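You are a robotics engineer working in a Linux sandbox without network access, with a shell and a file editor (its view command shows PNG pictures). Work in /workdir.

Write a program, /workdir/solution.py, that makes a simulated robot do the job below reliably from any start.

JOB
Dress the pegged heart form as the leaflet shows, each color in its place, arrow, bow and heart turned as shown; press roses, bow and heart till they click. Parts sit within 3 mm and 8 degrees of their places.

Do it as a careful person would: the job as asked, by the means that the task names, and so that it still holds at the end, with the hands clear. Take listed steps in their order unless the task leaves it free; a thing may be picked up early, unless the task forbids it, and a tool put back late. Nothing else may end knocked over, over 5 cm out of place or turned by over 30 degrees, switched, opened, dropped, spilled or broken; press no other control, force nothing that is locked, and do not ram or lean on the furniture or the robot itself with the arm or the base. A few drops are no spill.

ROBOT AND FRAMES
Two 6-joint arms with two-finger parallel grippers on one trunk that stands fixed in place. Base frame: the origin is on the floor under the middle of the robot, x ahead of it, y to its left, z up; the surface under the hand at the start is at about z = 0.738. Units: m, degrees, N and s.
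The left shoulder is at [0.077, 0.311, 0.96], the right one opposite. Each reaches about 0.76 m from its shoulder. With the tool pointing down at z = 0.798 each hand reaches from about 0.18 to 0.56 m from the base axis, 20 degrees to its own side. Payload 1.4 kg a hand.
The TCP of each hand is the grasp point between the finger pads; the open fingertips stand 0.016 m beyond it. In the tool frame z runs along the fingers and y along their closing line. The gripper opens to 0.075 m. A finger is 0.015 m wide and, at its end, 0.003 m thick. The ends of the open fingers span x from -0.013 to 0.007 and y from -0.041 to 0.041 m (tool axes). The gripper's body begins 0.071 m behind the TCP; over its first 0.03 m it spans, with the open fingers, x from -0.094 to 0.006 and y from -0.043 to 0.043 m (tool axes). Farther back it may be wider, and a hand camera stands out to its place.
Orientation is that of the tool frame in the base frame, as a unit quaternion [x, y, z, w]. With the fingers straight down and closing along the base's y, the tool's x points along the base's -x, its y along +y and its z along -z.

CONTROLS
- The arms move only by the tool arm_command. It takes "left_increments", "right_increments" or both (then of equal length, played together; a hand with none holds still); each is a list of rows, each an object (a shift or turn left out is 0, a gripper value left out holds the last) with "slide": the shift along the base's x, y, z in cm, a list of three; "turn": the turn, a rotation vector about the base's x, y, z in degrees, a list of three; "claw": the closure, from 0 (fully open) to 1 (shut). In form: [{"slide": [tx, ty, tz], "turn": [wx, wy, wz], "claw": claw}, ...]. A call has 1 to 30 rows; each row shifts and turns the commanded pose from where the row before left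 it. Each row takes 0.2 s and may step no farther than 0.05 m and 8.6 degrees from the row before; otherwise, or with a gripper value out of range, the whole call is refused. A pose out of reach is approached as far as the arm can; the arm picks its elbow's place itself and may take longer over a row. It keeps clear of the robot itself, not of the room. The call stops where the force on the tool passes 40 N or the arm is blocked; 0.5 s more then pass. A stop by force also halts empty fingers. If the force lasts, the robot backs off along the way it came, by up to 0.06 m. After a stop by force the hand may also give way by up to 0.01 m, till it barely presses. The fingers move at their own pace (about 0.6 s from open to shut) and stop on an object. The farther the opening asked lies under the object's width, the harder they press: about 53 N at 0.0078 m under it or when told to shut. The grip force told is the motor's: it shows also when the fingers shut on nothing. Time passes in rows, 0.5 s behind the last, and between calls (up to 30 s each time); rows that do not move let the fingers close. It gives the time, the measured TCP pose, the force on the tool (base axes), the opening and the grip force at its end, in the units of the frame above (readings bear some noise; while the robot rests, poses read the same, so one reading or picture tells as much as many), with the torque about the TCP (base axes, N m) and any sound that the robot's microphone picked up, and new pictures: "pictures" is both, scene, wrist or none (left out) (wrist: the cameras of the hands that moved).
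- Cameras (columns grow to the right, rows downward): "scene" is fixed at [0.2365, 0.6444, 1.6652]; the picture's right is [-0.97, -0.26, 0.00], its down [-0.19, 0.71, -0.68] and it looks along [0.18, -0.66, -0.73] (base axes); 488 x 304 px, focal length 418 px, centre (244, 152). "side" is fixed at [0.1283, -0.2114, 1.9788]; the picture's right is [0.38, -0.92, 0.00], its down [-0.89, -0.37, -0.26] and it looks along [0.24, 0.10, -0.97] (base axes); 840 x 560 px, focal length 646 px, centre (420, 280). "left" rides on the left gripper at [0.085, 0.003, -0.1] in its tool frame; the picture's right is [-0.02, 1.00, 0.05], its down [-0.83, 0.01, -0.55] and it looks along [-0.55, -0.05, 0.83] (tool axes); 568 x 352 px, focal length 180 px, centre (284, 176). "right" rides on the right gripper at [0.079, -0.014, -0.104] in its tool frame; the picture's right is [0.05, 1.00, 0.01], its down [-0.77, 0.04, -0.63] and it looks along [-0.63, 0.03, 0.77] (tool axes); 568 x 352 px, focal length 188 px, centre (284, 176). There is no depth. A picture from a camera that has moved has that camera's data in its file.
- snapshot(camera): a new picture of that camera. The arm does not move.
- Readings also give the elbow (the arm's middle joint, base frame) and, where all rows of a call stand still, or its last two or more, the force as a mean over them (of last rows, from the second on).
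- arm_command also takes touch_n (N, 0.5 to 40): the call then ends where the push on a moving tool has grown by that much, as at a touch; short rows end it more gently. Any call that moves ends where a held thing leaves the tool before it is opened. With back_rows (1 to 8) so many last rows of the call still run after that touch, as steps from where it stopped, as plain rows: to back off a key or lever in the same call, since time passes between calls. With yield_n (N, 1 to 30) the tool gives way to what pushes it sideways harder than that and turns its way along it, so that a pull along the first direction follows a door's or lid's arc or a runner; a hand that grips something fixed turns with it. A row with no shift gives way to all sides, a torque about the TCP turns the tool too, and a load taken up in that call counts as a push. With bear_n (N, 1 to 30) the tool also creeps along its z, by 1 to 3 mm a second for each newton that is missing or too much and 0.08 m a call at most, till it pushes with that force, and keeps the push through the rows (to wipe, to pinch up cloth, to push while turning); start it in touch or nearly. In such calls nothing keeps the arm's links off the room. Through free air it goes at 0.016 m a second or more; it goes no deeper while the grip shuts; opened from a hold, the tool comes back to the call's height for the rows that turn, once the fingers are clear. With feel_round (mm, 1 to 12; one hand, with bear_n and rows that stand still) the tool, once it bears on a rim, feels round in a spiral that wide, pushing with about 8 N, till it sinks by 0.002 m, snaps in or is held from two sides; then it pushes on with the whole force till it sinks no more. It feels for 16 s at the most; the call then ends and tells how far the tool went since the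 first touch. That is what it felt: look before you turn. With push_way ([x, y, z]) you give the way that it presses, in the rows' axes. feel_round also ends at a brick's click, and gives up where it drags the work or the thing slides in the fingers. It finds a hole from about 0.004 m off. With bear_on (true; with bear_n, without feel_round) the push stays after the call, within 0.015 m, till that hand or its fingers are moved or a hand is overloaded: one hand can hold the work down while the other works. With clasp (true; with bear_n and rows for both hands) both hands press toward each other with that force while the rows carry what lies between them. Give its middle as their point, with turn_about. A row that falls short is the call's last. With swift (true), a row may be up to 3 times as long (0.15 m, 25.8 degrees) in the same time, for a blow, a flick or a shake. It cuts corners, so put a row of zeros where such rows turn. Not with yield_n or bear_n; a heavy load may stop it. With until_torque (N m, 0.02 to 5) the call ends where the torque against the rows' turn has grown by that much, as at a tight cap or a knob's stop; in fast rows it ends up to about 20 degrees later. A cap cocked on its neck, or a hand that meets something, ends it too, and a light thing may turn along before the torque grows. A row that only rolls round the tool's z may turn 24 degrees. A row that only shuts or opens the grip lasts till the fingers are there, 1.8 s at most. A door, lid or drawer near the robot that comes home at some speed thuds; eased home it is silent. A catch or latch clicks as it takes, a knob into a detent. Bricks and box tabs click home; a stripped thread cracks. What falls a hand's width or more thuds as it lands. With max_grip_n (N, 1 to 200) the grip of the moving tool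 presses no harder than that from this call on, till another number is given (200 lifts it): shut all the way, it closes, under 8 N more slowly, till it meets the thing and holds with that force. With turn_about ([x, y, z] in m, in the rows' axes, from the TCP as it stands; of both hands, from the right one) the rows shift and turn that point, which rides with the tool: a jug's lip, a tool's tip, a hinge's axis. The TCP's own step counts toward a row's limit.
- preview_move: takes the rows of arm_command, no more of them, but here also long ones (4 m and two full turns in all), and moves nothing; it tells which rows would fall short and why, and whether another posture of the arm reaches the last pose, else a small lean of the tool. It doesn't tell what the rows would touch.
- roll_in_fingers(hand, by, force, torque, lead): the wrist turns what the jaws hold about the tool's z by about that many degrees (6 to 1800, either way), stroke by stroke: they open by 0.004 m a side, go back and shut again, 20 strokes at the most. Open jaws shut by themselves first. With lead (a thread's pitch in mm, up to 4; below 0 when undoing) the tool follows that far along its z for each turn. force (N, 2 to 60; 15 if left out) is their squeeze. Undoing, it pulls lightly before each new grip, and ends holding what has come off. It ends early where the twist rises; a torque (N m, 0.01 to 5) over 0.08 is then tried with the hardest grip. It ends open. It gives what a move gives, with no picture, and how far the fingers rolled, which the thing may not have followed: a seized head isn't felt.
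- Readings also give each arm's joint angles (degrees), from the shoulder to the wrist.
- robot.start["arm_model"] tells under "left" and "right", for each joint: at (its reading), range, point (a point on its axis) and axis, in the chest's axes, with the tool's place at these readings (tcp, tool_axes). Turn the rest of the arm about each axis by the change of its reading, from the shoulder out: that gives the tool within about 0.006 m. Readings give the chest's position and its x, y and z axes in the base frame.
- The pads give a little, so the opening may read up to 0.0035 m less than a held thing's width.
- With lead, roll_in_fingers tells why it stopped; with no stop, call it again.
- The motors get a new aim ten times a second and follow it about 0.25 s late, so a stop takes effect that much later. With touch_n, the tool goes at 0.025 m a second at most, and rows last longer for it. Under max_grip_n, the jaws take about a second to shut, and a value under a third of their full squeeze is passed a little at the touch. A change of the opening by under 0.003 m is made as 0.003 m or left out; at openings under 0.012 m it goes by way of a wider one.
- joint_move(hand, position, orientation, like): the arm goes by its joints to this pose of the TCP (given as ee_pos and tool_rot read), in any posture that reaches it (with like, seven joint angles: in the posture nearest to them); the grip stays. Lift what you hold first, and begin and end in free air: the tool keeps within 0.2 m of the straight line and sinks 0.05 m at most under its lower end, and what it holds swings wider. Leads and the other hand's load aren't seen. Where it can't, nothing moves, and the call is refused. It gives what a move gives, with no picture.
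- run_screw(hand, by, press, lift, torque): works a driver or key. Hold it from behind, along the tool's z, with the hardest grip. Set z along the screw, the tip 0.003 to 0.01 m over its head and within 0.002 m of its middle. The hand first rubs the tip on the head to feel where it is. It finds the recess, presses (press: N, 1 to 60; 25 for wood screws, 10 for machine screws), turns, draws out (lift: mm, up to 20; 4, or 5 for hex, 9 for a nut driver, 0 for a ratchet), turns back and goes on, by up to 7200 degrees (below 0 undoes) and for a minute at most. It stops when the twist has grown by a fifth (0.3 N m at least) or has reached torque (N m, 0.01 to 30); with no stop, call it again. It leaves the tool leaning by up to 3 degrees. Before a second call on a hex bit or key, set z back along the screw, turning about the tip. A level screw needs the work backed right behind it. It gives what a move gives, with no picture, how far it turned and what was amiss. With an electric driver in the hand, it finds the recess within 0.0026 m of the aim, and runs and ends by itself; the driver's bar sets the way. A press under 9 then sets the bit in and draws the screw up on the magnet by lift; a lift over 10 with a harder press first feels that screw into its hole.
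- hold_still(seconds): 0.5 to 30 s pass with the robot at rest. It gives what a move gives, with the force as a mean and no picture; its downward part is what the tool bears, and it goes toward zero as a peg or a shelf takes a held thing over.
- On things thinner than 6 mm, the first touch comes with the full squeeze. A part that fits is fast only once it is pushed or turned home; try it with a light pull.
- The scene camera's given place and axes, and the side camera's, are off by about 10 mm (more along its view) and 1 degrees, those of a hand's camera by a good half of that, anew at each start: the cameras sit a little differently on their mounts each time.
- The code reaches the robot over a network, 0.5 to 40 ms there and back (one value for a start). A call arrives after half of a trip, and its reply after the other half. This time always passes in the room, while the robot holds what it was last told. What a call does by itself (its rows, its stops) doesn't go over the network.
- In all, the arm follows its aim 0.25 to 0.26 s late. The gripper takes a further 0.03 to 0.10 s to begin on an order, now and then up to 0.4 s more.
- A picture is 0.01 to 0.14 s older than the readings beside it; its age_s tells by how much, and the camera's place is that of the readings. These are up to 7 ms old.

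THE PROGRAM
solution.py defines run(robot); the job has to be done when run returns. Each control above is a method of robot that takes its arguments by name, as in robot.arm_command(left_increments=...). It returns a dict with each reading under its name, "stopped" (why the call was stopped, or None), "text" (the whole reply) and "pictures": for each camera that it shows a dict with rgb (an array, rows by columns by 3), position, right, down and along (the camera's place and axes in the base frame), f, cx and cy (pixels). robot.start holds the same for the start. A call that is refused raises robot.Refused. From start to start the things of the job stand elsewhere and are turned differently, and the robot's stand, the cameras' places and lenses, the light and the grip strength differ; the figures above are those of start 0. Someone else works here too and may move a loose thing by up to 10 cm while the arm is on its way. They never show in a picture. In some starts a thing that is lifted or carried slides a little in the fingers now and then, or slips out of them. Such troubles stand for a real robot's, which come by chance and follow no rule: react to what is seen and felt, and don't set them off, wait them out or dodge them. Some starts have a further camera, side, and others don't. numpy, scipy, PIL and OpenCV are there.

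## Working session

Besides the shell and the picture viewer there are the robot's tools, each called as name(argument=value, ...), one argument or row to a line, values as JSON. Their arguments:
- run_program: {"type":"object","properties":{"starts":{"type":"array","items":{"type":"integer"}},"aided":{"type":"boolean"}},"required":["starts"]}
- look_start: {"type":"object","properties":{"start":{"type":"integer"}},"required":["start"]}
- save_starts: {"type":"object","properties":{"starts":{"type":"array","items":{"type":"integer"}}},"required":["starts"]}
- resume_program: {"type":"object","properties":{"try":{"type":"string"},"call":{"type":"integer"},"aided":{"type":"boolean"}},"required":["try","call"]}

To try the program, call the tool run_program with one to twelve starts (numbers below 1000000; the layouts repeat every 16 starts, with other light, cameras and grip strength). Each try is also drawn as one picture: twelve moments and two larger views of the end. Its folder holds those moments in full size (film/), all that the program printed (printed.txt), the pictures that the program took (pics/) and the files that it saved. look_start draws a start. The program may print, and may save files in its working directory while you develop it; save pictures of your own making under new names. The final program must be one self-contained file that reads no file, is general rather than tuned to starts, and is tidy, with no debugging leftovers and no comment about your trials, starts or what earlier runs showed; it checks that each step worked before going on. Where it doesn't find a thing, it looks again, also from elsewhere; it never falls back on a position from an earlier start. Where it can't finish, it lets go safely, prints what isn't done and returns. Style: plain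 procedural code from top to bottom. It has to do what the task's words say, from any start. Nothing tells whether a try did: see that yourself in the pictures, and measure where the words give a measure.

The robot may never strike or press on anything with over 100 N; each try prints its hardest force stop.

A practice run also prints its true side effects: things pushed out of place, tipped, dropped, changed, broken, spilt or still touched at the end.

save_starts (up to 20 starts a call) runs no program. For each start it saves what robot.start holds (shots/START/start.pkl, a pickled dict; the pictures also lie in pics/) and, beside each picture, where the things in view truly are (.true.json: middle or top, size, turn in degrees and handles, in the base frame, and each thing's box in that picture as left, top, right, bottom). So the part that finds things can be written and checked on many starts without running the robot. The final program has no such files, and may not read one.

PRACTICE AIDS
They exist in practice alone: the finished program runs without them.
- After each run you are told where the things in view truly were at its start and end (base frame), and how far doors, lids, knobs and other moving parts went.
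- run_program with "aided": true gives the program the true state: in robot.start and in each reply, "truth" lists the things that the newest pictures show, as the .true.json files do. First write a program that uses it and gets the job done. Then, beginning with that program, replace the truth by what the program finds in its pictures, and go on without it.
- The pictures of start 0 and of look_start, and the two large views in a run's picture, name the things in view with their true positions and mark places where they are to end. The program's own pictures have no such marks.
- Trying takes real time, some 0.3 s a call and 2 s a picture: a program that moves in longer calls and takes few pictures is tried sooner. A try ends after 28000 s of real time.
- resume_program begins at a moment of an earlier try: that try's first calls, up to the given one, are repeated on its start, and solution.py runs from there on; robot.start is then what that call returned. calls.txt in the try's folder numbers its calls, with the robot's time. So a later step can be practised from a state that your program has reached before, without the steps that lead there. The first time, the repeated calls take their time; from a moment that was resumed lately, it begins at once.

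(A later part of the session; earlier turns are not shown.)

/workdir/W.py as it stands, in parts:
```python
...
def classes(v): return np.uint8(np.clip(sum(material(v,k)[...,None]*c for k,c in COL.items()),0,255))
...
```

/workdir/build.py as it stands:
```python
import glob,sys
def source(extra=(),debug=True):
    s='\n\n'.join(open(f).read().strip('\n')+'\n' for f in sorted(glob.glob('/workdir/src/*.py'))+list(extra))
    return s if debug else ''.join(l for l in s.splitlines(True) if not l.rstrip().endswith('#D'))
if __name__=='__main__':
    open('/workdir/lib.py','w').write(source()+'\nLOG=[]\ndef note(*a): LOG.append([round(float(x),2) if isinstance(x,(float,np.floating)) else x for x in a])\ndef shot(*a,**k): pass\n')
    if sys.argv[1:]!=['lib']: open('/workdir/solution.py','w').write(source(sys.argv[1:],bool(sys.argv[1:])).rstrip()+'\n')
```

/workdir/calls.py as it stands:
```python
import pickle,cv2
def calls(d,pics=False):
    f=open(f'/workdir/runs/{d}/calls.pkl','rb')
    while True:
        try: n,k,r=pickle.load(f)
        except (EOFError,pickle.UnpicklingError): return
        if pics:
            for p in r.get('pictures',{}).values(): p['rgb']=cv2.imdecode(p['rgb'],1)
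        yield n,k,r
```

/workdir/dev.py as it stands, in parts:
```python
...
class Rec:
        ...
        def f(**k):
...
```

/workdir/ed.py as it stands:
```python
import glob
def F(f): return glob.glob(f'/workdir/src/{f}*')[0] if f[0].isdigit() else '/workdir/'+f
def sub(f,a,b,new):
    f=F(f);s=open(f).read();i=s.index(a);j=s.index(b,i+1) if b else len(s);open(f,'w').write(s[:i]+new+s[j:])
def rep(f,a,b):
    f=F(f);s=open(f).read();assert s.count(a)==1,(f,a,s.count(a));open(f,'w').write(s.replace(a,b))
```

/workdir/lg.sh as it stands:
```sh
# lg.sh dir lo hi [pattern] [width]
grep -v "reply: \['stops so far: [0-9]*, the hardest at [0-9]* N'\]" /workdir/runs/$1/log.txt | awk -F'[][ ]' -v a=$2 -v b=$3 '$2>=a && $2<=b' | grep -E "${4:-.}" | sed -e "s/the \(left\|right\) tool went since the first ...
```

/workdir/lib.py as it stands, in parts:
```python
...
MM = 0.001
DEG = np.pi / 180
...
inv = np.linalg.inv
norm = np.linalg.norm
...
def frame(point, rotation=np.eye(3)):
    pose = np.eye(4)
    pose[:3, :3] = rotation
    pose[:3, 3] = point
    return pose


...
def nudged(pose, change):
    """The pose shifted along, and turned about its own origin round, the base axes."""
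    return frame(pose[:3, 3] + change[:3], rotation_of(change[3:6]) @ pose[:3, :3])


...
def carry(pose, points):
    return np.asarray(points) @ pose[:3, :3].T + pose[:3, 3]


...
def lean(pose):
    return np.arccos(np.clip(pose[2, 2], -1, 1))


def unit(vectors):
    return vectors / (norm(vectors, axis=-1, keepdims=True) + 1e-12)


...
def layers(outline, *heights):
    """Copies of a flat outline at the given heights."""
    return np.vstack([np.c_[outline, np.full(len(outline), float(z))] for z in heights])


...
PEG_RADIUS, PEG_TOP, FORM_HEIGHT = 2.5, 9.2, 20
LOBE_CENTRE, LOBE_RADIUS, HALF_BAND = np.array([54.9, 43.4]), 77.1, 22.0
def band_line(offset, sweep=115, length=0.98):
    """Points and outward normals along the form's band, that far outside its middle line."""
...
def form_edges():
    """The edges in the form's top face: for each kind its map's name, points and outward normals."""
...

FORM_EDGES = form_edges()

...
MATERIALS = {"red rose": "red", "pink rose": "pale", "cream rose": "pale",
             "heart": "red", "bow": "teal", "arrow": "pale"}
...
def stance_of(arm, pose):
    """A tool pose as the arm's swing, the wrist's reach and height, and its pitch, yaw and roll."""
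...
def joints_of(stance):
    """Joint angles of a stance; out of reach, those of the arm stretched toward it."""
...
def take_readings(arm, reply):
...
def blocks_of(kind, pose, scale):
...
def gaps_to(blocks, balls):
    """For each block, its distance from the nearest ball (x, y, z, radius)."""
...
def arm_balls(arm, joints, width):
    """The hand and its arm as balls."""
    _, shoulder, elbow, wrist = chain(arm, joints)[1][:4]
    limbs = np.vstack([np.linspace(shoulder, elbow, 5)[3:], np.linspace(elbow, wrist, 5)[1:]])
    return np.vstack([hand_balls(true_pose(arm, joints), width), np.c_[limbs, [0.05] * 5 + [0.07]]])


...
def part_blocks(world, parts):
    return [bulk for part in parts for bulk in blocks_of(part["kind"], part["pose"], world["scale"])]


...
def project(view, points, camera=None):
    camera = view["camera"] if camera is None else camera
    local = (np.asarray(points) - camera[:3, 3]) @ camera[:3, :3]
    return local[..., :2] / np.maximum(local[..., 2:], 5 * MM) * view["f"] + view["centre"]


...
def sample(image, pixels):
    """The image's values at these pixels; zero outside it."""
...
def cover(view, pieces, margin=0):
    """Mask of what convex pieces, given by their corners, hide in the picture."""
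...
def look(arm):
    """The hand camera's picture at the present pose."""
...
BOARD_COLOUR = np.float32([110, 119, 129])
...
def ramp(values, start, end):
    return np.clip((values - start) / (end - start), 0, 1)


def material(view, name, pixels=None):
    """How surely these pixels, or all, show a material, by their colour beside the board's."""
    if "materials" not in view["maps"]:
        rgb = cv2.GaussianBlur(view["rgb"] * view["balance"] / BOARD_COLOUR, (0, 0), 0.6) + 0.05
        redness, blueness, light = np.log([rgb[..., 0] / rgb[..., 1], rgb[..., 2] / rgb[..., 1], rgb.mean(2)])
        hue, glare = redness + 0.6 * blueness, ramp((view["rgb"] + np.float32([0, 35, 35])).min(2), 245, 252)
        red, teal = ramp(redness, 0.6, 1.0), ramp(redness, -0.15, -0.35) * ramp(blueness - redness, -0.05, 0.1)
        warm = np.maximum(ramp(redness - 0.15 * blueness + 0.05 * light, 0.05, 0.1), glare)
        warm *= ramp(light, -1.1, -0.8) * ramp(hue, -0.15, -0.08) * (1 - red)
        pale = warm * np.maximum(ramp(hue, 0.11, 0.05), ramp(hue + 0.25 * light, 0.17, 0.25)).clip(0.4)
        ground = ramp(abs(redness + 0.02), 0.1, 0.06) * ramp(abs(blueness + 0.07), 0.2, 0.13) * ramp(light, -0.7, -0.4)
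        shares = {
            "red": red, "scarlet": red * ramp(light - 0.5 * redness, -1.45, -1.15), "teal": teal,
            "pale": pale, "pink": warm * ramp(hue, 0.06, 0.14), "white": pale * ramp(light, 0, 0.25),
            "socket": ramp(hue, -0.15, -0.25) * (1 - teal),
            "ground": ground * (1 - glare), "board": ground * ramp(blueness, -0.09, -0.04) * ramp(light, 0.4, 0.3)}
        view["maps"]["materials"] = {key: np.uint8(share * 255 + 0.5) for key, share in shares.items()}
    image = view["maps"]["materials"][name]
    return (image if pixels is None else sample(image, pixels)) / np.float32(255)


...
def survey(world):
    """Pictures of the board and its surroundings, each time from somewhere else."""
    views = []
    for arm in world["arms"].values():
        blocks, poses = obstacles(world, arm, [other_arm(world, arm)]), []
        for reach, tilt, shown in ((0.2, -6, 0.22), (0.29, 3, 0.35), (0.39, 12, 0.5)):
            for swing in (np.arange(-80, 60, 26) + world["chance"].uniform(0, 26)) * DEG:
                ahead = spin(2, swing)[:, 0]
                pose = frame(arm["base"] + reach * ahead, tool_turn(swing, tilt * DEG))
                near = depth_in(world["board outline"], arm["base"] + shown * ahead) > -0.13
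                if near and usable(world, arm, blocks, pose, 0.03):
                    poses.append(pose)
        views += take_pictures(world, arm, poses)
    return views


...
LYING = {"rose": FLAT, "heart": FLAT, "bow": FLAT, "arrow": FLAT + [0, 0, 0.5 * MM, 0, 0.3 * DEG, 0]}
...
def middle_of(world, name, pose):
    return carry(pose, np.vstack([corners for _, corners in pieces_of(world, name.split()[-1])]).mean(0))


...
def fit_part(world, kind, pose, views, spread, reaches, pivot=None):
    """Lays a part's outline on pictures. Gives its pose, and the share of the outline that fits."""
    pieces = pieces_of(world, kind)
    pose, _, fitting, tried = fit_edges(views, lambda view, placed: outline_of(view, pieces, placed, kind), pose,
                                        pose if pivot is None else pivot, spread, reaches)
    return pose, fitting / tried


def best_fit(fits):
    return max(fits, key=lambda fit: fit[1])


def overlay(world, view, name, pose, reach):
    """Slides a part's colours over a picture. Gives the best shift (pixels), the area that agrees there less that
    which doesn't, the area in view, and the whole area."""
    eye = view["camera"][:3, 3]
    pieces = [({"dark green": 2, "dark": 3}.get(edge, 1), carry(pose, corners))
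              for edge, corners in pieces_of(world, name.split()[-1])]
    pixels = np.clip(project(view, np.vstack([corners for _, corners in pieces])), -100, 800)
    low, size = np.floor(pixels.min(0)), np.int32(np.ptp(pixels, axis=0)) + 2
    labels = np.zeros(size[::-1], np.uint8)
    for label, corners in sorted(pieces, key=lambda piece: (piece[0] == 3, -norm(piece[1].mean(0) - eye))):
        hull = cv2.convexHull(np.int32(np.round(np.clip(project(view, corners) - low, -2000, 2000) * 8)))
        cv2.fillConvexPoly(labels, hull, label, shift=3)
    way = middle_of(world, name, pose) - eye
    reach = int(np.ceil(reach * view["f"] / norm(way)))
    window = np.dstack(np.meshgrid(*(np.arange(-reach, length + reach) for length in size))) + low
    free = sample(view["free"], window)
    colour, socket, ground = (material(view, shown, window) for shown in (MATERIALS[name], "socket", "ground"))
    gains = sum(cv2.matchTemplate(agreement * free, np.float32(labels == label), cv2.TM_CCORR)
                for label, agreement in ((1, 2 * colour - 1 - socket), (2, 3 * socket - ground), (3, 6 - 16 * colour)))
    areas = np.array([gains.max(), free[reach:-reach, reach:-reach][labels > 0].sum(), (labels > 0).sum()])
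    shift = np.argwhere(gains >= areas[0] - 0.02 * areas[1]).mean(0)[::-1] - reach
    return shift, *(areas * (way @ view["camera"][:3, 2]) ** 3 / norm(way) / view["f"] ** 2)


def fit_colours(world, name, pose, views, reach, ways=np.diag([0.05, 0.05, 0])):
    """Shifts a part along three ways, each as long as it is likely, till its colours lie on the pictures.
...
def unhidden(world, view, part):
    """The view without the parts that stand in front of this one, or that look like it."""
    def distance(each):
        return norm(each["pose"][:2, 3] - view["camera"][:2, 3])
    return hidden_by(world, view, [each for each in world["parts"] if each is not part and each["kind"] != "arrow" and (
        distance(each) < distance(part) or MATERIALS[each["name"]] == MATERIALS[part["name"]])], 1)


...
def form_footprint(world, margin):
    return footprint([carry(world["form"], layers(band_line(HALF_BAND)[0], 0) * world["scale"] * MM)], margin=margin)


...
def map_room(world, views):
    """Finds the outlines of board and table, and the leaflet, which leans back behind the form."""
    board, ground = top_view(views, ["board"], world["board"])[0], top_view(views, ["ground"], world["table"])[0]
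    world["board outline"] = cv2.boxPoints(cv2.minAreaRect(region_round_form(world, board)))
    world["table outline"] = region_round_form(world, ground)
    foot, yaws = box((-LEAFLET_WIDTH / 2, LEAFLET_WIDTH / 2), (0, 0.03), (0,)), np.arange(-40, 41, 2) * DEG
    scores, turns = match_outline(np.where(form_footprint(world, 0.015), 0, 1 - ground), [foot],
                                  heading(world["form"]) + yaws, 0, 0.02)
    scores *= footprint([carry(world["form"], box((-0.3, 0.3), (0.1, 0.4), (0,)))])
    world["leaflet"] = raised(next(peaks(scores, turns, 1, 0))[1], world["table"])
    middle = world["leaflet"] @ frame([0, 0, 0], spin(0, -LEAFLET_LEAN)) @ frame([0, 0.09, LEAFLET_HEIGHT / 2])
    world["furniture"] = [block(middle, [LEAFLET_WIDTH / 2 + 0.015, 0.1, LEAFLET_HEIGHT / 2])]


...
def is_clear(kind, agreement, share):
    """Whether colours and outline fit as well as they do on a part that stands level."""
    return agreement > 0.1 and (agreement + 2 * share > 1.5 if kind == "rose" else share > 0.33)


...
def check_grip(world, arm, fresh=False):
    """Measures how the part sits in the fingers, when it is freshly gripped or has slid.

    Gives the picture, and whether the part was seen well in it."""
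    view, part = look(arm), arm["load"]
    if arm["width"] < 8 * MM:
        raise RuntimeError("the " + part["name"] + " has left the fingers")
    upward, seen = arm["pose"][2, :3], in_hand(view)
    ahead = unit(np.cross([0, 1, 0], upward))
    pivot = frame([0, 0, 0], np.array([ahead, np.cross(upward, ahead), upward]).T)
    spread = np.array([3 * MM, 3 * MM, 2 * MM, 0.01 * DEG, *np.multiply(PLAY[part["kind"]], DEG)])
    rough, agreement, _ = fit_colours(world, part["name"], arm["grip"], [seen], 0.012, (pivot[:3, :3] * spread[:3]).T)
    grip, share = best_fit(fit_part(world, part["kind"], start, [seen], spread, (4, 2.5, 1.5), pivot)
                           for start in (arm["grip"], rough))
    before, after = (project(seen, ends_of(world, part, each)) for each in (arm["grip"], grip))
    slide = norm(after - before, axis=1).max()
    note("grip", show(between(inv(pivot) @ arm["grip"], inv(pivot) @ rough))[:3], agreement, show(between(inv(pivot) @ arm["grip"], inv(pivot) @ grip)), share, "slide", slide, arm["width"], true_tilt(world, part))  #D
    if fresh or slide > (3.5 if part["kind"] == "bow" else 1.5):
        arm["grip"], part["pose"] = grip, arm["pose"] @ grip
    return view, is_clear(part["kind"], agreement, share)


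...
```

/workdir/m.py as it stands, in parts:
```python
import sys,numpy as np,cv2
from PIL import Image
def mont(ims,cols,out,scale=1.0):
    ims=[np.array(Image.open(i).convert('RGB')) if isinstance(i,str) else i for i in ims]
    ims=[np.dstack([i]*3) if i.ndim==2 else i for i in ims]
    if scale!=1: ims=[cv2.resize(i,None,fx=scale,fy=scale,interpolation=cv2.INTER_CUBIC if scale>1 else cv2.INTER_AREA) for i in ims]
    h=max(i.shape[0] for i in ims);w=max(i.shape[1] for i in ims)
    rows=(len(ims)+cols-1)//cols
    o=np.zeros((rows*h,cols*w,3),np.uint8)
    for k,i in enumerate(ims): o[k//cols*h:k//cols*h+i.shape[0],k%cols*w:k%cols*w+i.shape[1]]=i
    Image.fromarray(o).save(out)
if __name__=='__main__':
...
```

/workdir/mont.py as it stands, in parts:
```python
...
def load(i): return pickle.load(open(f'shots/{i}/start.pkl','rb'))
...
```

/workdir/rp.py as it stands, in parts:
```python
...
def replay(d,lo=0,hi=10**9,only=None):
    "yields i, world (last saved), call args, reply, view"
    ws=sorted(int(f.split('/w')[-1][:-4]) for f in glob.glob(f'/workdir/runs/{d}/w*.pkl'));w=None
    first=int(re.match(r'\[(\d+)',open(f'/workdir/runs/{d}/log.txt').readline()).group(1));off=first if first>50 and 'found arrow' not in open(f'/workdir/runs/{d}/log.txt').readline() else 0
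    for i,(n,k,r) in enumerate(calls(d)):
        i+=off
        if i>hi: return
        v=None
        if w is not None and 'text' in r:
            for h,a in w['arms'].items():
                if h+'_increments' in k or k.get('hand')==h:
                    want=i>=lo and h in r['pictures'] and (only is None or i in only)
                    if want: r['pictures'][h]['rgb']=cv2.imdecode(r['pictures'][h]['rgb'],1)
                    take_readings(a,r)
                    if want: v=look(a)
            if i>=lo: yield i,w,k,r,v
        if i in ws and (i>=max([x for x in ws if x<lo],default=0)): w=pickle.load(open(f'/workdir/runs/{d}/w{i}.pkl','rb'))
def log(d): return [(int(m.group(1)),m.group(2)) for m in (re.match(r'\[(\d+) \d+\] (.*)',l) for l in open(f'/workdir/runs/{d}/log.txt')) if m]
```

```bash
cd /workdir && python3 build.py lib && cat > q54.py <<'E'
from rp import *
# collect sight views
import os
def collect(d):
    L=log(d);want={};cur=None
    for n,l in L:
        if l.startswith('====='): cur=l
        if l.startswith('sight'): want[n]=dict(l=l,move=cur,gone=False)
        if l.startswith('GONE') and n in want: want[n]['gone']=True
    o=[]
    for i,w,k,r,v in replay(d,only=set(want)):
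        if v is not None and i in want:
            m=re.match(r'===== (?:relay )?([a-z ]+?) \[([^\]]*)\]',want[i]['move']);xy=np.array(m.group(2).split(),float)/100
            p=min([p for p in w['parts'] if p['name']==m.group(1)],key=lambda p:norm(p['pose'][:2,3]-xy))
            v['maps']={};v['free']=np.uint8(v['free'])
            o.append(dict(want[i],d=d,i=i,v=v,part=dict(p),parts=[dict(q) for q in w['parts'] if q is not p],scale=w['scale'],form=w['form']))
    return o
if __name__=='__main__':
    for d in sys.argv[1:]:
        os.makedirs('sights',exist_ok=True);pickle.dump(collect(d),open(f'sights/{d}.pkl','wb'))
E
(python3 q54.py 030_start{334,323,330,328,335,332,321,331,333} & python3 q54.py 030_start{326,329,324} 029_start16{0,2,4,5,7,8}; wait); cat > q55.py <<'E'
from W import *
ims=[]
for a in sys.argv[1:]:
    d,n=a.split(':');S=pickle.load(open(glob.glob(f'sights/*start{d}.pkl')[0],'rb'));s=[s for s in S if s['i']==int(n)][0];v=s['v']
    c=project(v,middle_of(s,s['part']['name'],s['part']['pose']));h=70
    cr=lambda im:cv2.warpAffine(im,np.array([[h/100,0,c[0]-h],[0,h/100,c[1]-h]]),(200,200),flags=cv2.INTER_LINEAR|cv2.WARP_INVERSE_MAP)[::-1,::-1]
    im=np.hstack([cr(v['rgb']),cr(np.uint8(np.clip(v['rgb']*v['balance'],0,255))),cr(classes(v))]);cv2.putText(im,a,(3,14),0,.5,(255,0,0));ims.append(im);print(a,v['balance'])
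mont(ims,3,'v/m.png')
E
rm -f v/m.png; python3 q55.py 334:222 334:260 334:322 334:360 323:294 323:397 323:521 330:289 330:457 330:539 328:374 328:392 335:404 332:254 321:296 321:378 168:413 168:415
```

```text
334:222 [0.81 0.85 0.82]
334:260 [0.99 1.   0.95]
334:322 [0.81 0.85 0.82]
334:360 [0.81 0.85 0.82]
323:294 [0.85 0.87 0.87]
323:397 [1.17 1.12 1.09]
323:521 [1.17 1.12 1.09]
330:289 [0.75 0.83 0.86]
330:457 [0.75 0.83 0.86]
330:539 [0.75 0.83 0.86]
328:374 [0.82 0.88 0.86]
328:392 [0.82 0.88 0.86]
335:404 [1.03 1.16 1.07]
332:254 [0.93 0.97 0.92]
321:296 [1.01 1.06 1.11]
321:378 [1.01 1.06 1.11]
168:413 [0.79 0.79 0.77]
168:415 [0.79 0.79 0.77]
```

View /workdir/v/m.png

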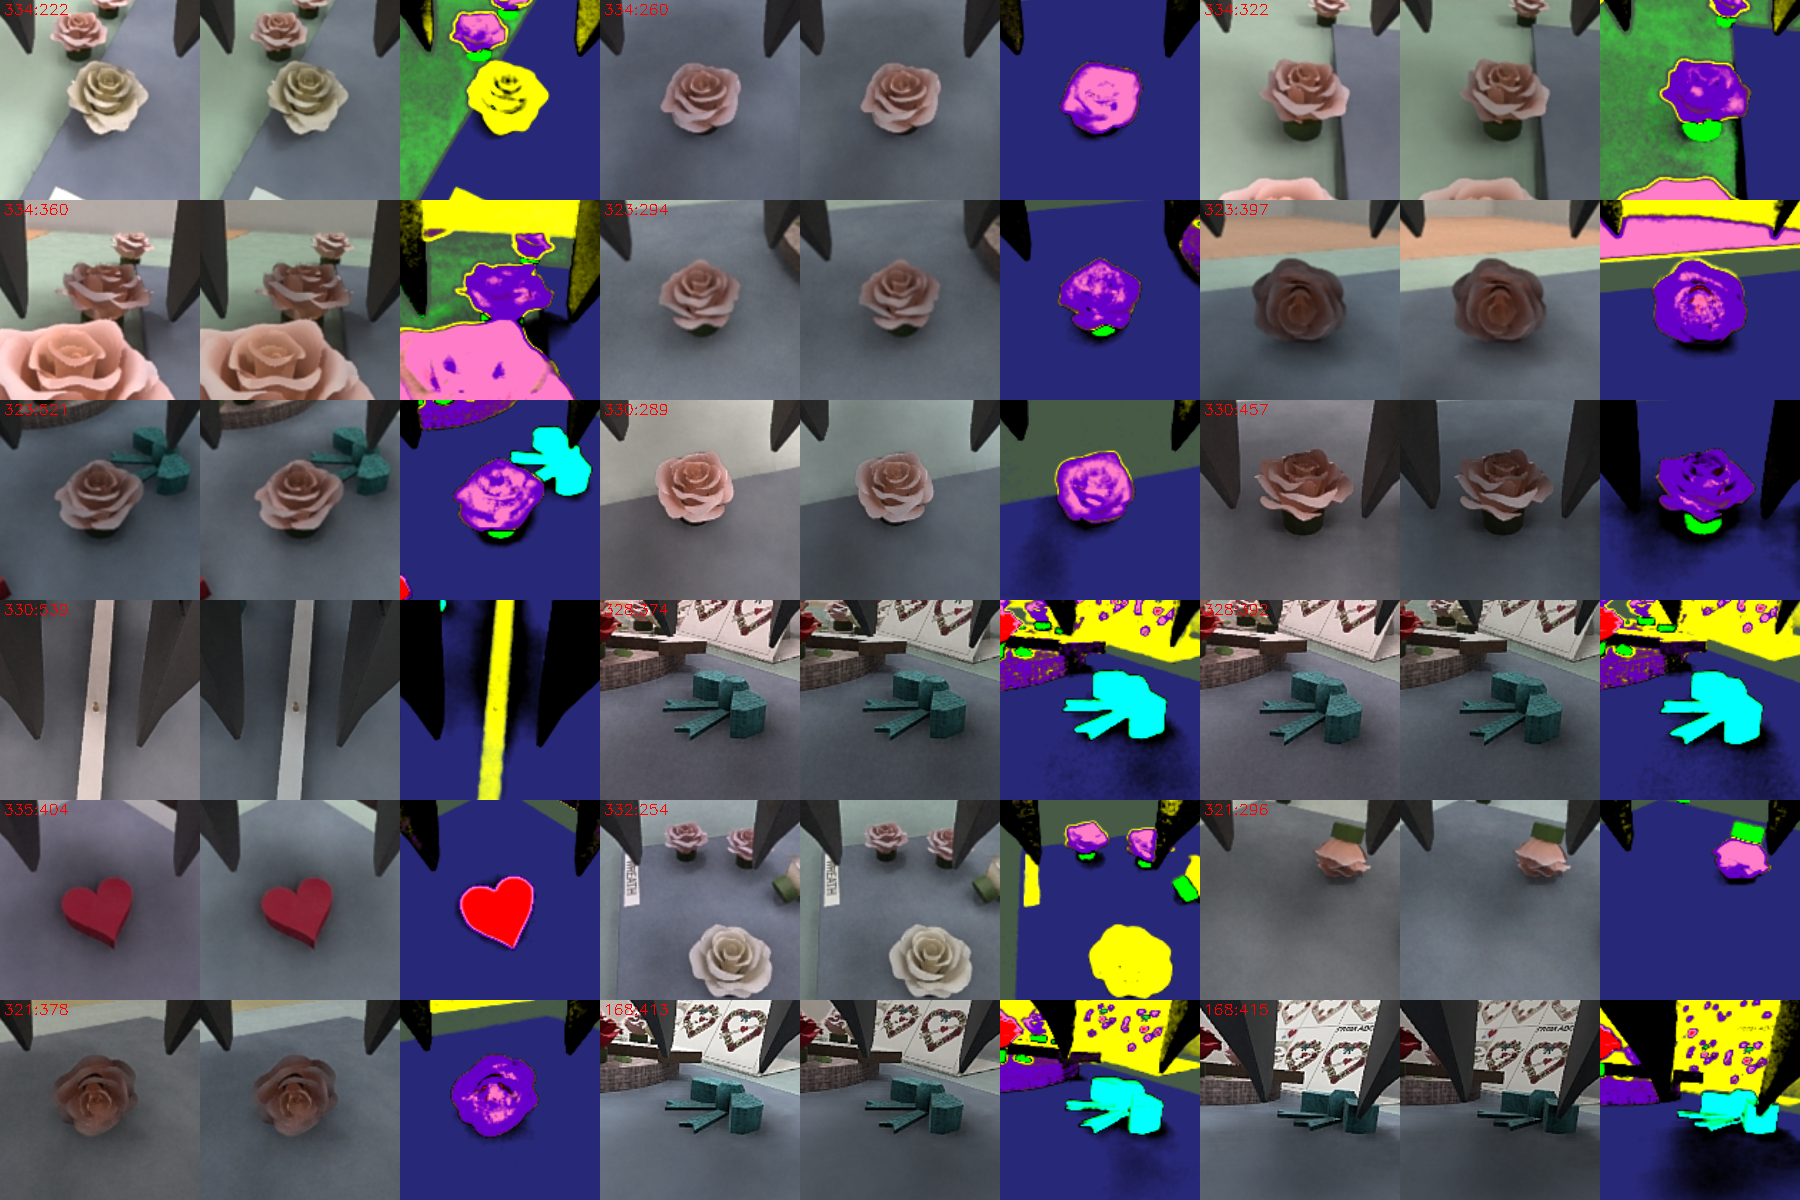

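```bash
cd /workdir && cat > q56.py <<'E'
from rp import *
import os
def survey_views(d):
    ws=sorted(int(f.split('/w')[-1][:-4]) for f in glob.glob(f'/workdir/runs/{d}/w*.pkl'));w=pickle.load(open(f'/workdir/runs/{d}/w{ws[0]}.pkl','rb'));V=[]
    for i,(n,k,r) in enumerate(calls(d)):
        if i>ws[0]: break
        for h,a in w['arms'].items():
            if 'text' in r and (h+'_increments' in k or k.get('hand')==h):
                if h in r['pictures']: r['pictures'][h]['rgb']=cv2.imdecode(r['pictures'][h]['rgb'],1)
                take_readings(a,r)
                if a['picture']: V.append(look(a))
    return w,V
if __name__=='__main__':
  for d in sys.argv[1:]:
    w,V=survey_views(d);B=w['board outline'];c=B.mean(0)
    P=np.vstack([np.linspace(a,b,30)+unit((a+b)/2-c)*0.04 for a,b in zip(B,np.roll(B,1,0)) if norm(a-b)<.5]);P=layers(P[P[:,0]>.25],w['table'])[:,None]
    print(d[4:].replace('start',''),end=' ')
    for h in w['arms']:
        C=np.vstack([sample(v['rgb'],project(v,P))[sample(v['free'],project(v,P))>.9] for v in V if v['hand']==h]);raw=np.median(C,0);C=C*w['arms'][h]['balance']/BOARD_COLOUR+.05
        print(np.median(np.log([C[:,0]/C[:,1],C[:,2]/C[:,1],C.mean(1)]),1),raw.max(),end=' ')
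    print(round(cv2.contourArea(w['table outline']),2),flush=True)
E
D=($(cd runs; ls -d 026* 027* 029* 030*)); (python3 q56.py ${D[@]:0:14} > o1.txt & python3 q56.py ${D[@]:14} > o2.txt; wait; cat o1.txt o2.txt); ./lg.sh 030_start321 283 313 . 130; ./lg.sh 030_start332 245 275 'sight|GONE|found|=====|mounted' 130
```

```text
1 [-0.01 -0.15  0.42] 157.0 [-0.01 -0.16  0.39] 158.0 1.02
10 [-0.01 -0.14  0.14] 140.0 [-0.02 -0.15  0.14] 170.0 1.03
13 [ 0.01 -0.12  0.33] 155.0 [-0.   -0.1   0.12] 164.0 0.91
3 [ 0.   -0.12  0.19] 173.0 [ 0.   -0.11  0.37] 173.0 1.06
11 [-0.01 -0.11  0.3 ] 152.0 [-0.02 -0.12  0.27] 162.5 1.0
12 [ 0.07 -0.16  0.37] 176.0 [-0.02 -0.16  0.27] 158.0 0.94
14 [ 0.01 -0.15  0.34] 158.0 [ 0.01 -0.15  0.42] 177.0 1.06
15 [ 0.01 -0.12  0.17] 163.0 [ 0.01 -0.11  0.17] 140.0 1.01
8 [ 0.02 -0.15  0.48] 191.0 [-0.   -0.16  0.44] 174.0 0.94
9 [ 0.02 -0.12  0.22] 119.0 [ 0.01 -0.11  0.13] 139.0 0.98
160 [-0.   -0.12  0.29] 169.0 [-0.   -0.14  0.33] 160.0 1.01
162 [-0.02 -0.11  0.31] 201.0 [-0.01 -0.1   0.31] 197.0 0.92
164 [-0.02 -0.1   0.37] 186.0 [-0.02 -0.09  0.42] 201.0 1.1
165 [ 0.01 -0.11  0.27] 158.5 [ 0.01 -0.1   0.33] 182.0 1.06
167 [ 0.1  -0.09  0.36] 173.0 [ 0.04 -0.09  0.27] 202.0 1.0
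168 [-0.   -0.1   0.31] 160.0 [-0.01 -0.1   0.23] 191.0 1.03
321 [ 0.01 -0.09  0.44] 168.0 [ 0.01 -0.1   0.42] 171.0 1.02
323 [-0.01 -0.16  0.21] 168.5 [-0.   -0.18  0.35] 153.0 1.07
324 [-0.01 -0.14  0.28] 161.0 [-0.01 -0.14  0.36] 185.0 1.03
326 [-0.01 -0.12  0.11] 131.0 [-0.01 -0.12  0.1 ] 144.0 1.01
328 [ 0.02 -0.15  0.25] 172.0 [-0.04 -0.15  0.23] 173.0 0.94
329 [-0.01 -0.13  0.27] 144.0 [-0.03 -0.14  0.16] 141.0 0.93
330 [ 0.   -0.1   0.42] 196.0 [-0.01 -0.09  0.45] 228.0 1.1
331 [-0.01 -0.17  0.13] 110.0 [ 0.   -0.15  0.14] 123.0 0.99
332 [ 0.04 -0.12  0.28] 156.5 [-0.03 -0.11  0.17] 150.0 0.94
333 [ 0.01 -0.12  0.34] 129.0 [ 0.02 -0.12  0.15] 129.0 0.9
334 [-0.04 -0.19  0.24] 182.0 [-0.04 -0.18  0.3 ] 166.0 1.06
335 [ 0.01 -0.13  0.37] 152.0 [ 0.01 -0.13  0.36] 156.0 0.99
[283 561] sight [-0.01 -0.07 0.06] 0.6101 [ 1.66 -0.24 -0.84 1. ] 0.4848
[283 561] down [-3.83 4.41 -4.94 0.4 0.88 -0.42]
[284 562] steered 1 [0. 0.63 0. 0.23 0.19 0. ]
[285 564] grip [-0.05 -0.16 -0.2 ] 0.7113 [-1.2 -0.06 -0.27 -0. -0.09 0. ] 0.561 slide 0.6573 0.0452 
[288 569] grip [ 0.16 -0.21 0.63] 0.7642 [-0.46 0.02 0.3 0. -0.16 0. ] 0.5732 slide 0.2015 0.0452 
[290 573] set down [-1.23 4.62 -1.56 0.45 0.38 0.42] [-1.1 0.9 0.7]
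[292 576] sight [-3.64 6.69 -1.55] 1.0993 [-3.13 5.6 -2.02 -0.72] 0.8252
[292 576] ===== pink rose [47.31 2.91] R tilt25>25 roll-7>-31 =0.7
[296 589] reply: ['heard: thud']
[296 589] sight [ 3.54 -1.51 0.23] -0.4823 [0. 0. 0. 0.] 0.0
[296 589] GONE ['pink rose']
[312 629] rose [(0, np.float64(0.28)), (30, np.float64(-0.02)), (62, np.float64(-0.0)), (98, np.float64(0.35)), (148, np.float64(1
[312 629] found cream rose [52.79 2.92 79.2 ] 180 180 1.3021
[312 629] pinkness 1.0351
[312 629] ===== relay pink rose [67.26 18.53] L tilt48>48 roll-4>-1 =1.6 [39.45 -5.41] 0.0
[252 566] mounted cream rose 1 [0.] 0.9176
[252 566] ===== cream rose [33.77 -3.13] R tilt20>20 roll15>-54 =1.2
[254 572] sight [ 1.55 -3.05 -0.19] -0.6826 [ 2.59 -4.41 -0.23 0.01] 0.0156
[254 572] GONE ['cream rose']
[268 606] found cream rose [40.66 -4.6 75.13] -8 62 1.1162
[268 606] ===== cream rose [32.86 -8.47] R tilt20>20 roll-9>-54 =1.2
[272 618] sight [0.85 0.55 0.1 ] 0.9381 [-0.9 -1.19 3.22 -0.5 ] 0.7183
[273 620] sight [-0.58 -0.14 -0.25] 0.9992 [-0.42 -0.08 0.41 -0.6 ] 0.6316
[274 622] sight [-0.49 0.04 -0.41] 1.0707 [ 1. 0.56 -1.18 0.3 ] 0.75
```

```bash
cd /workdir && cat sm.py; for d in runs/02[5-9]* runs/030*; do grep -H -A2 "thud" $d/log.txt | sed -e 's/  */ /g' -e 's/runs.//' -e 's/.log.txt//' | cut -c1-130; done; grep -H -B1 GONE runs/02[5-9]*/log.txt | grep sight | sed -e 's/  */ /g' -e 's/runs.//' -e 's/.log.txt//' | cut -c1-120; ls runs/030_start321/film runs/030_start332/film | tr '\n' ' '
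```

```text
import sys,re
# per-move summary
for d in sys.argv[1:]:
    out=[];cur=None
    for l in open(f'/workdir/runs/{d}/log.txt'):
        m=re.match(r'\[(\d+) (\d+)\] (.*)',l)
        if not m: continue
        n,t,x=m.groups()
        if x.startswith('====='):
            w=x.split();out.append(f"\n{n}:"*0+f" |{n} "+(w[1][0] if w[1] not in('relay','slide') else w[1]+' '+w[2][0])+('' if w[1]=='slide' else re.search(r' ([LR]) ',x).group(1)+x[x.rindex('='):])+' ')
        elif x.startswith('dab'): out.append('.')
        elif x.startswith('pressed'): out.append('p'+x.split()[1]+('!' if x.endswith('True') else ''))
        elif x.startswith('felt'): out.append('F'+('!' if x.endswith('1') else ''))
        elif x.startswith('GONE'): out.append('GONE')
        elif x.startswith('drawn'): out.append('D')
        elif x.startswith('MISHAP'): out.append(' <'+x[7:50]+'>')
        elif x.startswith('mounted arrow 1'): out.append('m'+x.split('[')[1].split(']')[0])
        elif 'out of reach' in x: out.append('o')
        elif 'stopped in row' in x and 'force' in x: out.append('S')
    print(d,re.sub(r'\.{6,}',lambda m:f'.x{len(m.group())}',''.join(out))[:1500])
030_start321:[296 589] reply: ['heard: thud']
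030_start321-[296 589] sight [ 3.54 -1.51 0.23] -0.4823 [0. 0. 0. 0.] 0.0
030_start321-[296 589] GONE ['pink rose']
025_start13-[108 235] sight [-3.48 2.51 -0.19] -0.4034 [-4.46 4.32 -0.17 -0.37] 0.0471
025_start13-[1323 2792] sight [ 0.09 -0.49 -0.12] 0.1223 [ 2.06 0.79 -1.71 -0.71] 0.5581
026_start1-[301 596] sight [0. 0. 0.] -0.9903 [0. 0. 0. 0.] 0.0
026_start13-[406 918] sight [ 0.49 -0.91 -0.06] 0.4874 [-0.62 -2.23 3.14 -0.7 ] 0.4545
027_start12-[95 193] sight [ 1.99 -1.9 0.07] 0.9818 [ 2.4 -0.23 0.26 0.3 ] 0.5393
027_start8-[377 761] sight [-1.05 -1.01 -0.2 ] -0.7623 [ 14.65 -22.63 -0.24 -11.68] 0.0776
027_start9-[292 573] sight [-1.79 -1.23 -0.21] 0.4708 [-3.09 -2.81 1.92 -0.25] 0.4227
029_start167-[286 566] sight [3.59 2.28 0.4 ] -0.5741 [0. 0. 0. 0.] 0.0
029_start168-[287 572] sight [0. 0. 0.] -1.0 [0. 0. 0. 0.] 0.0
029_start168-[306 616] sight [-0.49 2.38 -0. ] 0.2396 [-0.77 2.62 1.58 0.25] 0.4653
runs/030_start321/film: 00_0s.png 01_39s.png 02_76s.png 03_118s.png 04_194s.png 05_281s.png 06_350s.png 07_486s.png 08_679s.png 09_840s.png 10_983s.png 11_1136s.png  runs/030_start332/film: 00_0s.png 01_41s.png 02_82s.png 03_136s.png 04_222s.png 05_309s.png 06_444s.png 07_613s.png 08_802s.png 09_988s.png 10_1165s.png 11_1301s.png 
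```

```bash
cd /workdir && cat > q57.py <<'E'
from rp import *
d,lo,hi,what=sys.argv[1],int(sys.argv[2]),int(sys.argv[3]),sys.argv[4]
ws=sorted(int(f.split('/w')[-1][:-4]) for f in glob.glob(f'/workdir/runs/{d}/w*.pkl'));w=pickle.load(open(f'/workdir/runs/{d}/w{max([x for x in ws if x<=lo],default=ws[0])}.pkl','rb'))
if what=='form': B=blocks_of('form',w['form'],w['scale'])
else: B=part_blocks(w,[min(w['parts'],key=lambda p:norm(p['pose'][:2,3]-eval(what)))])
aim={};o=[]
for i,(n,k,r) in enumerate(calls(d)):
    if i>hi: break
    for h,a in w['arms'].items():
        if k.get('hand')==h: aim[h]=frame(k['position'],Rotation.from_quat(k['orientation']).as_matrix())
        elif h+'_increments' in k and h in aim:
            g=[]
            for row in k[h+'_increments']:
                aim[h]=nudged(aim[h],np.r_[np.array(row.get('slide',[0,0,0]))/100,np.array(row.get('turn',[0,0,0]))*DEG])
                if i>lo: g.append(gaps_to(B,arm_balls(a,joints_of(stance_of(a,aim[h])),r[h+'_gripper_width'])).min()/MM)
            if g: o.append((round(min(g)),i,h))
print(sorted(o)[:4])
E
python3 q57.py 030_start321 292 296 '(.473,.029)'; python3 q57.py 030_start332 252 254 '(.338,-.03)'; python3 q57.py 030_start331 0 101 form
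```

```text
[(16, 296, 'right'), (44, 294, 'left')]
[(27, 254, 'right')]
[(32, 101, 'right'), (40, 94, 'right'), (53, 96, 'right'), (58, 95, 'right')]
```

```bash
cd /workdir && cat > q58.py <<'E'
from W import *
R=[]
for f in sorted(glob.glob('sights/*.pkl'))[int(sys.argv[1])::2]:
    last=None
    for s in pickle.load(open(f,'rb')):
        if '334' in f and s['i']>400: continue
        if last is not None and s['move']==last['move'] and s['i']>last['i']+1 and not last['gone']: continue
        first=last is None or s['i']!=last['i']+1
        if first: part=s['part']
        last=s;w=dict(scale=s['scale'],form=s['form'],parts=s['parts']+[part]);v=s['v'];v['free']=np.float32(v['free']);reach=.016 if first else .007
        view, spread = unhidden(w, v, part), np.r_[reach / 2, reach / 2, 2.5 * MM, LYING[part["kind"]][3:5], 5 * DEG]
        rough, ag, area = fit_colours(w, part["name"], part["pose"], [view], reach, np.diag(spread[:3]))
        pose, share = best_fit(fit_part(w, part["kind"], start, [view], spread, (4, 2.5, 1.5), frame(start[:3, 3])) for start in (part["pose"], rough))
        ray=unit(pose[:3,3]-v['camera'][:3,3])
        R.append((f[16:-4],s['i'],part['name'],first,ag,share,(pose-part['pose'])[:3,3]@ray/MM,np.degrees(np.arcsin(-ray[2])),lean(pose)/DEG))
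        if share>.3 and ag>.1: part['pose']=pose
pickle.dump(R,open(f'o{sys.argv[1]}.pkl','wb'))
E
cat > q59.py <<'E'
from W import *
R=sum((pickle.load(open(f'o{i}.pkl','rb')) for i in (0,1)),[])
for n in MATERIALS:
    A=np.array([r[3:] for r in R if r[2]==n and r[5]>.1],float);print(n,len(A),'agree',np.percentile(A[:,1],[0,3,10,50]),'share',np.percentile(A[:,2],[0,3,10,50]),'ray',np.percentile(A[:,3],[0,5,50,95,100]).round(1))
for r in R:
    if (r[3] and r[8]<15 and not is_clear(r[2].split()[-1],r[4],r[5])) or r[4]<.25 or abs(r[6])>7: print(*r[:4],np.array(r[4:]))
E
cat > /tmp/e.py <<'E'
from ed import *
rep('30','''            "socket": ramp(hue, -0.15, -0.25) * (1 - teal),
''','''            "warm": warm, "socket": ramp(hue, -0.15, -0.25) * ramp(light, 0, -0.2) * (1 - teal),
''')
rep('30','ramp(abs(blueness + 0.07), 0.2, 0.13)','ramp(abs(blueness + 0.09), 0.22, 0.15)')
rep('50','''    colour, socket, ground = (material(view, shown, window) for shown in (MATERIALS[name], "socket", "ground"))
''','''    colour, socket, ground = (material(view, shown, window) for shown in (MATERIALS[name], "socket", "ground"))
    if name in ("pink rose", "cream rose"):    # in the shade, petals look like the form's band
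        band = sample(np.float32(cover(view, [carry(world["form"], BAND * world["scale"] * MM)], 6)), window)
        colour = np.maximum(colour, material(view, "warm", window) * (1 - 0.55 * band))
''')
rep('15','FORM_EDGES = form_edges()','FORM_EDGES, BAND = form_edges(), layers(band_line(HALF_BAND)[0], 0, -FORM_HEIGHT)')
rep('55','layers(band_line(HALF_BAND)[0], 0) * world','BAND * world')
rep('70','''    rough, agreement, _ = fit_colours(world, part["name"], arm["grip"], [seen], 0.012, (pivot[:3, :3] * spread[:3]).T)''',
'''    local = dict(world, form=inv(arm["pose"]) @ world["form"])
    rough, agreement, _ = fit_colours(local, part["name"], arm["grip"], [seen], 0.012, (pivot[:3, :3] * spread[:3]).T)''')
E
(python3 q58.py 0 & python3 q58.py 1; wait; python3 q59.py | head -6); PYTHONPATH=. python3 /tmp/e.py && python3 build.py lib; (python3 q58.py 0 & python3 q58.py 1; wait; python3 q59.py)
```

```text
red rose 184 agree [-1.    0.74  0.85  1.05] share [0.34 0.48 0.54 0.69] ray [-6.8 -3.7 -0.   3.5  5.4]
pink rose 266 agree [-0.16  0.12  0.26  0.72] share [0.29 0.4  0.49 0.62] ray [-12.7  -4.2  -0.6   2.2   5.6]
cream rose 237 agree [0.58 0.76 0.87 1.09] share [0.23 0.37 0.48 0.6 ] ray [-6.7 -4.7 -0.5  3.  10.8]
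heart 55 agree [0.59 0.74 0.81 0.86] share [0.48 0.72 0.88 0.98] ray [-6.3 -2.9 -0.2  2.9 10. ]
bow 65 agree [0.36 0.49 0.56 0.83] share [0.2  0.57 0.71 0.81] ray [-4.6 -1.9  0.  11.9 16.9]
arrow 64 agree [0.05 0.6  0.74 0.89] share [0.86 0.88 0.91 0.96] ray [-3.3 -2.9 -0.   2.1 10.9]
red rose 184 agree [-1.    0.74  0.85  1.05] share [0.34 0.48 0.54 0.69] ray [-6.8 -3.7 -0.1  3.5  5.4]
pink rose 266 agree [0.78 0.89 0.92 1.11] share [0.29 0.4  0.49 0.62] ray [-12.7  -4.2  -0.6   2.3   6.1]
cream rose 237 agree [0.58 0.77 0.87 1.1 ] share [0.22 0.37 0.48 0.6 ] ray [-6.7 -4.7 -0.5  2.9 10.8]
heart 55 agree [0.59 0.74 0.81 0.86] share [0.48 0.72 0.88 0.98] ray [-6.3 -2.9 -0.2  2.9 10. ]
bow 65 agree [0.38 0.49 0.57 0.83] share [0.2  0.57 0.7  0.82] ray [-5.6 -1.9  0.  11.9 17. ]
arrow 64 agree [0.05 0.6  0.74 0.89] share [0.86 0.88 0.91 0.96] ray [-3.3 -2.9 -0.   2.1 10.9]
167 286 pink rose True [-0.57  0.    0.   40.09  0.  ]
321 296 pink rose True [-0.33  0.    0.   48.21  0.01]
324 140 red rose False [-1.    1.    0.22 26.75  0.  ]
328 350 arrow True [ 0.82  1.   10.33 36.73  0.4 ]
328 374 bow True [ 0.55  0.2  -5.58 26.03  0.02]
328 392 bow True [ 0.57  0.75 15.03 28.3   0.04]
330 539 arrow True [ 0.05  0.96  1.57 67.84  0.11]
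332 254 cream rose True [-0.68  0.02 -1.44 50.7   0.  ]
334 222 cream rose True [ 0.74  0.33 -0.69 52.79  0.  ]
168 287 pink rose True [-1.    0.    0.   51.78  0.  ]
168 389 arrow True [ 0.62  1.   10.91 36.09  0.37]
168 413 bow True [ 0.38  0.75 17.05 21.84  0.07]
168 415 bow False [ 0.43  0.71  9.18 11.29  0.22]
168 479 bow True [ 0.54  0.82 12.88 29.67  0.05]
323 433 pink rose True [  0.92   0.38 -12.72  16.53  98.  ]
333 363 cream rose True [  1.47   0.53  10.85  15.87 179.97]
333 364 cream rose False [  1.47   0.6    7.79   6.9  179.95]
333 365 cream rose False [  1.33   0.42   8.23  -1.92 179.95]
335 334 arrow True [ 0.72  0.93  7.71 43.65  1.99]
335 378 bow True [ 0.68  0.84 12.54 51.55  0.09]
335 414 heart True [ 0.67  1.   10.03 60.34  0.01]
```

```bash
cd /workdir && ./lg.sh 030_start332 428 452 . 150; echo; ./lg.sh 030_start333 308 345 'grip|form|before|dab|pressed|reply|mounted' 120; echo; ./lg.sh 030_start330 353 368 . 140;  ./lg.sh 030_start330 429 453 'sight|down|steer|====|set down|reply' 140
```

```text
[429 950] grip [-0.29 0.65 -0.24] 1.1678 [-1.07 0.05 -0.47 -0. 0.03 0. ] 0.597 slide 1.028 0.0403 
[429 950] form [-1.54 0.17 0.64 -0.04 0.01 -0.09] 0.9145
[430 952] grip [0.44 1.2 0.47] 0.9727 [ 2.44 -0.13 2.48 0. 0.06 -0. ] 0.6406 slide 3.5544 0.0403 
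[430 952] form [ 1.41 -0.42 1.6 -0.1 -0.23 0.01] 0.8663
[430 952] before [-4.43 -0.14 8.27 0.6 1.36 -0. ]
[438 963] steered 7 [0. 0.32 0. 1.43 0.56 0. ]
[439 965] dab [-0.4 0.58] [ 1.88 -0.28 1.63] 13.7
[440 967] dab [-0.51 0.74] [1.59 0.87 1.39] 13.0
[441 969] dab [-0.68 0.63] [1.88 0.86 1.64] 12.2
[442 972] dab [-0.68 0.63] [-2.09 1.57 1.23] 12.6
[443 974] dab [-0.45 0.3 ] [-2.09 1.57 1.23] 11.3
[444 976] dab [-0.33 0.13] [ 1.73 -0.61 1.72] 12.1
[445 978] dab [-0.45 0.3 ] [ 0.9 -0.51 1.61] 10.4
[446 980] reply: ['the force on the tool passed its limit at 40 N (the readings are from after the stop)
[448 982] lowered [ 0.06 -0.42 -0.52] 0.0083 [-3.8 1.7 12.1]
[449 988] reply: [' [0.0007, -0.002, -0.0096]', 'heard: snap', 'it sank and bears again, or is held from two sides
[449 988] felt [ 1.85 -1.83 -8.46] 1
[452 992] mounted pink rose 1 [0.] 0.602
[452 992] ===== pink rose [ 61.91 -10.65] R tilt30>30 roll-4>-30 =2.3

[308 664] grip [0.27 0.33 0.2 ] 1.1629 [-1.13 -0.21 1.13 -0. 0.09 -0. ] 0.6932 slide 0.215 0.041 
[308 664] form [ 0.46 -0.44 0.15 0.04 -0.07 0.03] 0.9774
[309 666] grip [0.21 0.52 0.16] 1.1759 [-0.78 -0.25 0.69 -0. 0.06 0. ] 0.7386 slide 0.2543 0.041 
[309 666] form [ 0.55 0.69 0.82 0.08 -0.31 0.17] 0.9551
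[309 666] before [-4.44 -0.25 7.72 0.2 1.11 -0.08]
[313 673] dab [-0.09 0.69] [ 2.08 0.3 -1.03] 13.8
[314 675] dab [-0.12 0.89] [ 0.58 0.76 -1.16] 17.9
[315 677] dab [-0.62 1.63] [-1.99 0.52 -1.59] 24.0
[316 678] pressed 12 [ 0.1 1.3 15.4] 4.3547 False
[318 682] dab [-0.45 1.86] [-0.99 1.08 -1.65] 23.0
[319 684] dab [-0.08 -0.92] [-0.79 1.1 -1.37] 21.4
[320 685] pressed 12 [-1. -0.7 12.6] 4.6148 False
[322 688] dab [ 0.12 -0.89] [-0.29 0.94 -1.38] 21.8
[323 690] pressed 12 [ 0.6 -0.5 13.5] 4.6377 False
[325 693] dab [ 0.15 -1.09] [ 0.3 0.42 -1.66] 21.7
[330 699] pressed 38 [ 0.8 -0.9 23.2] -4.8709 False
[332 703] dab [-0.02 -1.32] [-3.47 -2.06 -1.58] 18.8
[333 705] dab [-0.02 -1.32] [-2.49 -1.98 -8.98] 10.8
[338 711] pressed 38 [-0.3 -1.2 28.5] -6.8914 False
[340 715] dab [-0.02 -1.32] [-6.8 -2.51 -1.2 ] 18.8
[341 717] reply: ['heard: snap']
[343 720] mounted cream rose 1 [0.] 1.0005

[353 743] mounted pink rose 1 [0.] 0.2706
[353 743] ===== relay pink rose [17.28 -3.07] L tilt-25>-25 roll50>14 =7.3 [24.98 7.59] 0.0
[357 767] sight [ 0.36 -1.06 -0. ] 0.8974 [-0.18 -0.35 2.07 -0.75] 0.662
[358 769] sight [ 0.3 -1.53 0.03] 0.7822 [ 0.24 -0.49 1.77 0.18] 0.7436
[359 772] sight [-2.44 -1.77 -0.09] 0.786 [-2.41 -2.22 0.94 0.06] 0.7347
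[359 772] down [22.39 -1.42 9.88 -1.3 -2.41 2.55]
[361 774] reply: ["left hand out of reach, approached as far as the arm can: row 1 (row 1: the arm would meet the robot's body; short by 0.0
[367 781] reply: ["left hand out of reach, approached as far as the arm can: row 1 (row 1: the arm would meet the robot's body; short by 0.0
[429 886] ===== relay pink rose [17.21 -3.08] R tilt-30>-30 roll-57>16 =8.4 [23.9 -5.12] 0.0
[431 916] sight [ 0.28 0.55 -0. ] 0.5793 [-0.31 1.74 1.57 -0.32] 0.52
[432 919] sight [-0.16 -0.13 0. ] 0.426 [-0.14 0.14 3.81 -0.02] 0.6404
[433 921] sight [-1.09 0.06 0.01] 0.2197 [-2.39 0.4 2.15 0.3 ] 0.6429
[433 921] down [24.79 -0.96 6.4 0.04 -3.53 -2.14]
[434 922] reply: ["right hand out of reach, approached as far as the arm can: row 1 (row 1: the arm would meet the robot's body; short by 0.
[438 926] reply: ["right hand out of reach, approached as far as the arm can: row 1 (row 1: the arm would meet the robot's body; short by 0.
[443 933] steered 7 [0. 1.29 0. 0.68 0.8 0. ]
[451 951] set down [ 2.87 5.16 7.82 1.42 -0.8 -0.15] [-0.8 -1.1 3.7]
[453 954] sight [ 3.96 3.15 -0.03] 0.7424 [ 1.16 2.18 -0.24 -0.04] 0.6216
[453 954] ===== pink rose [24.02 -4.9 ] R tilt20>20 roll21>-25 =1.7
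```

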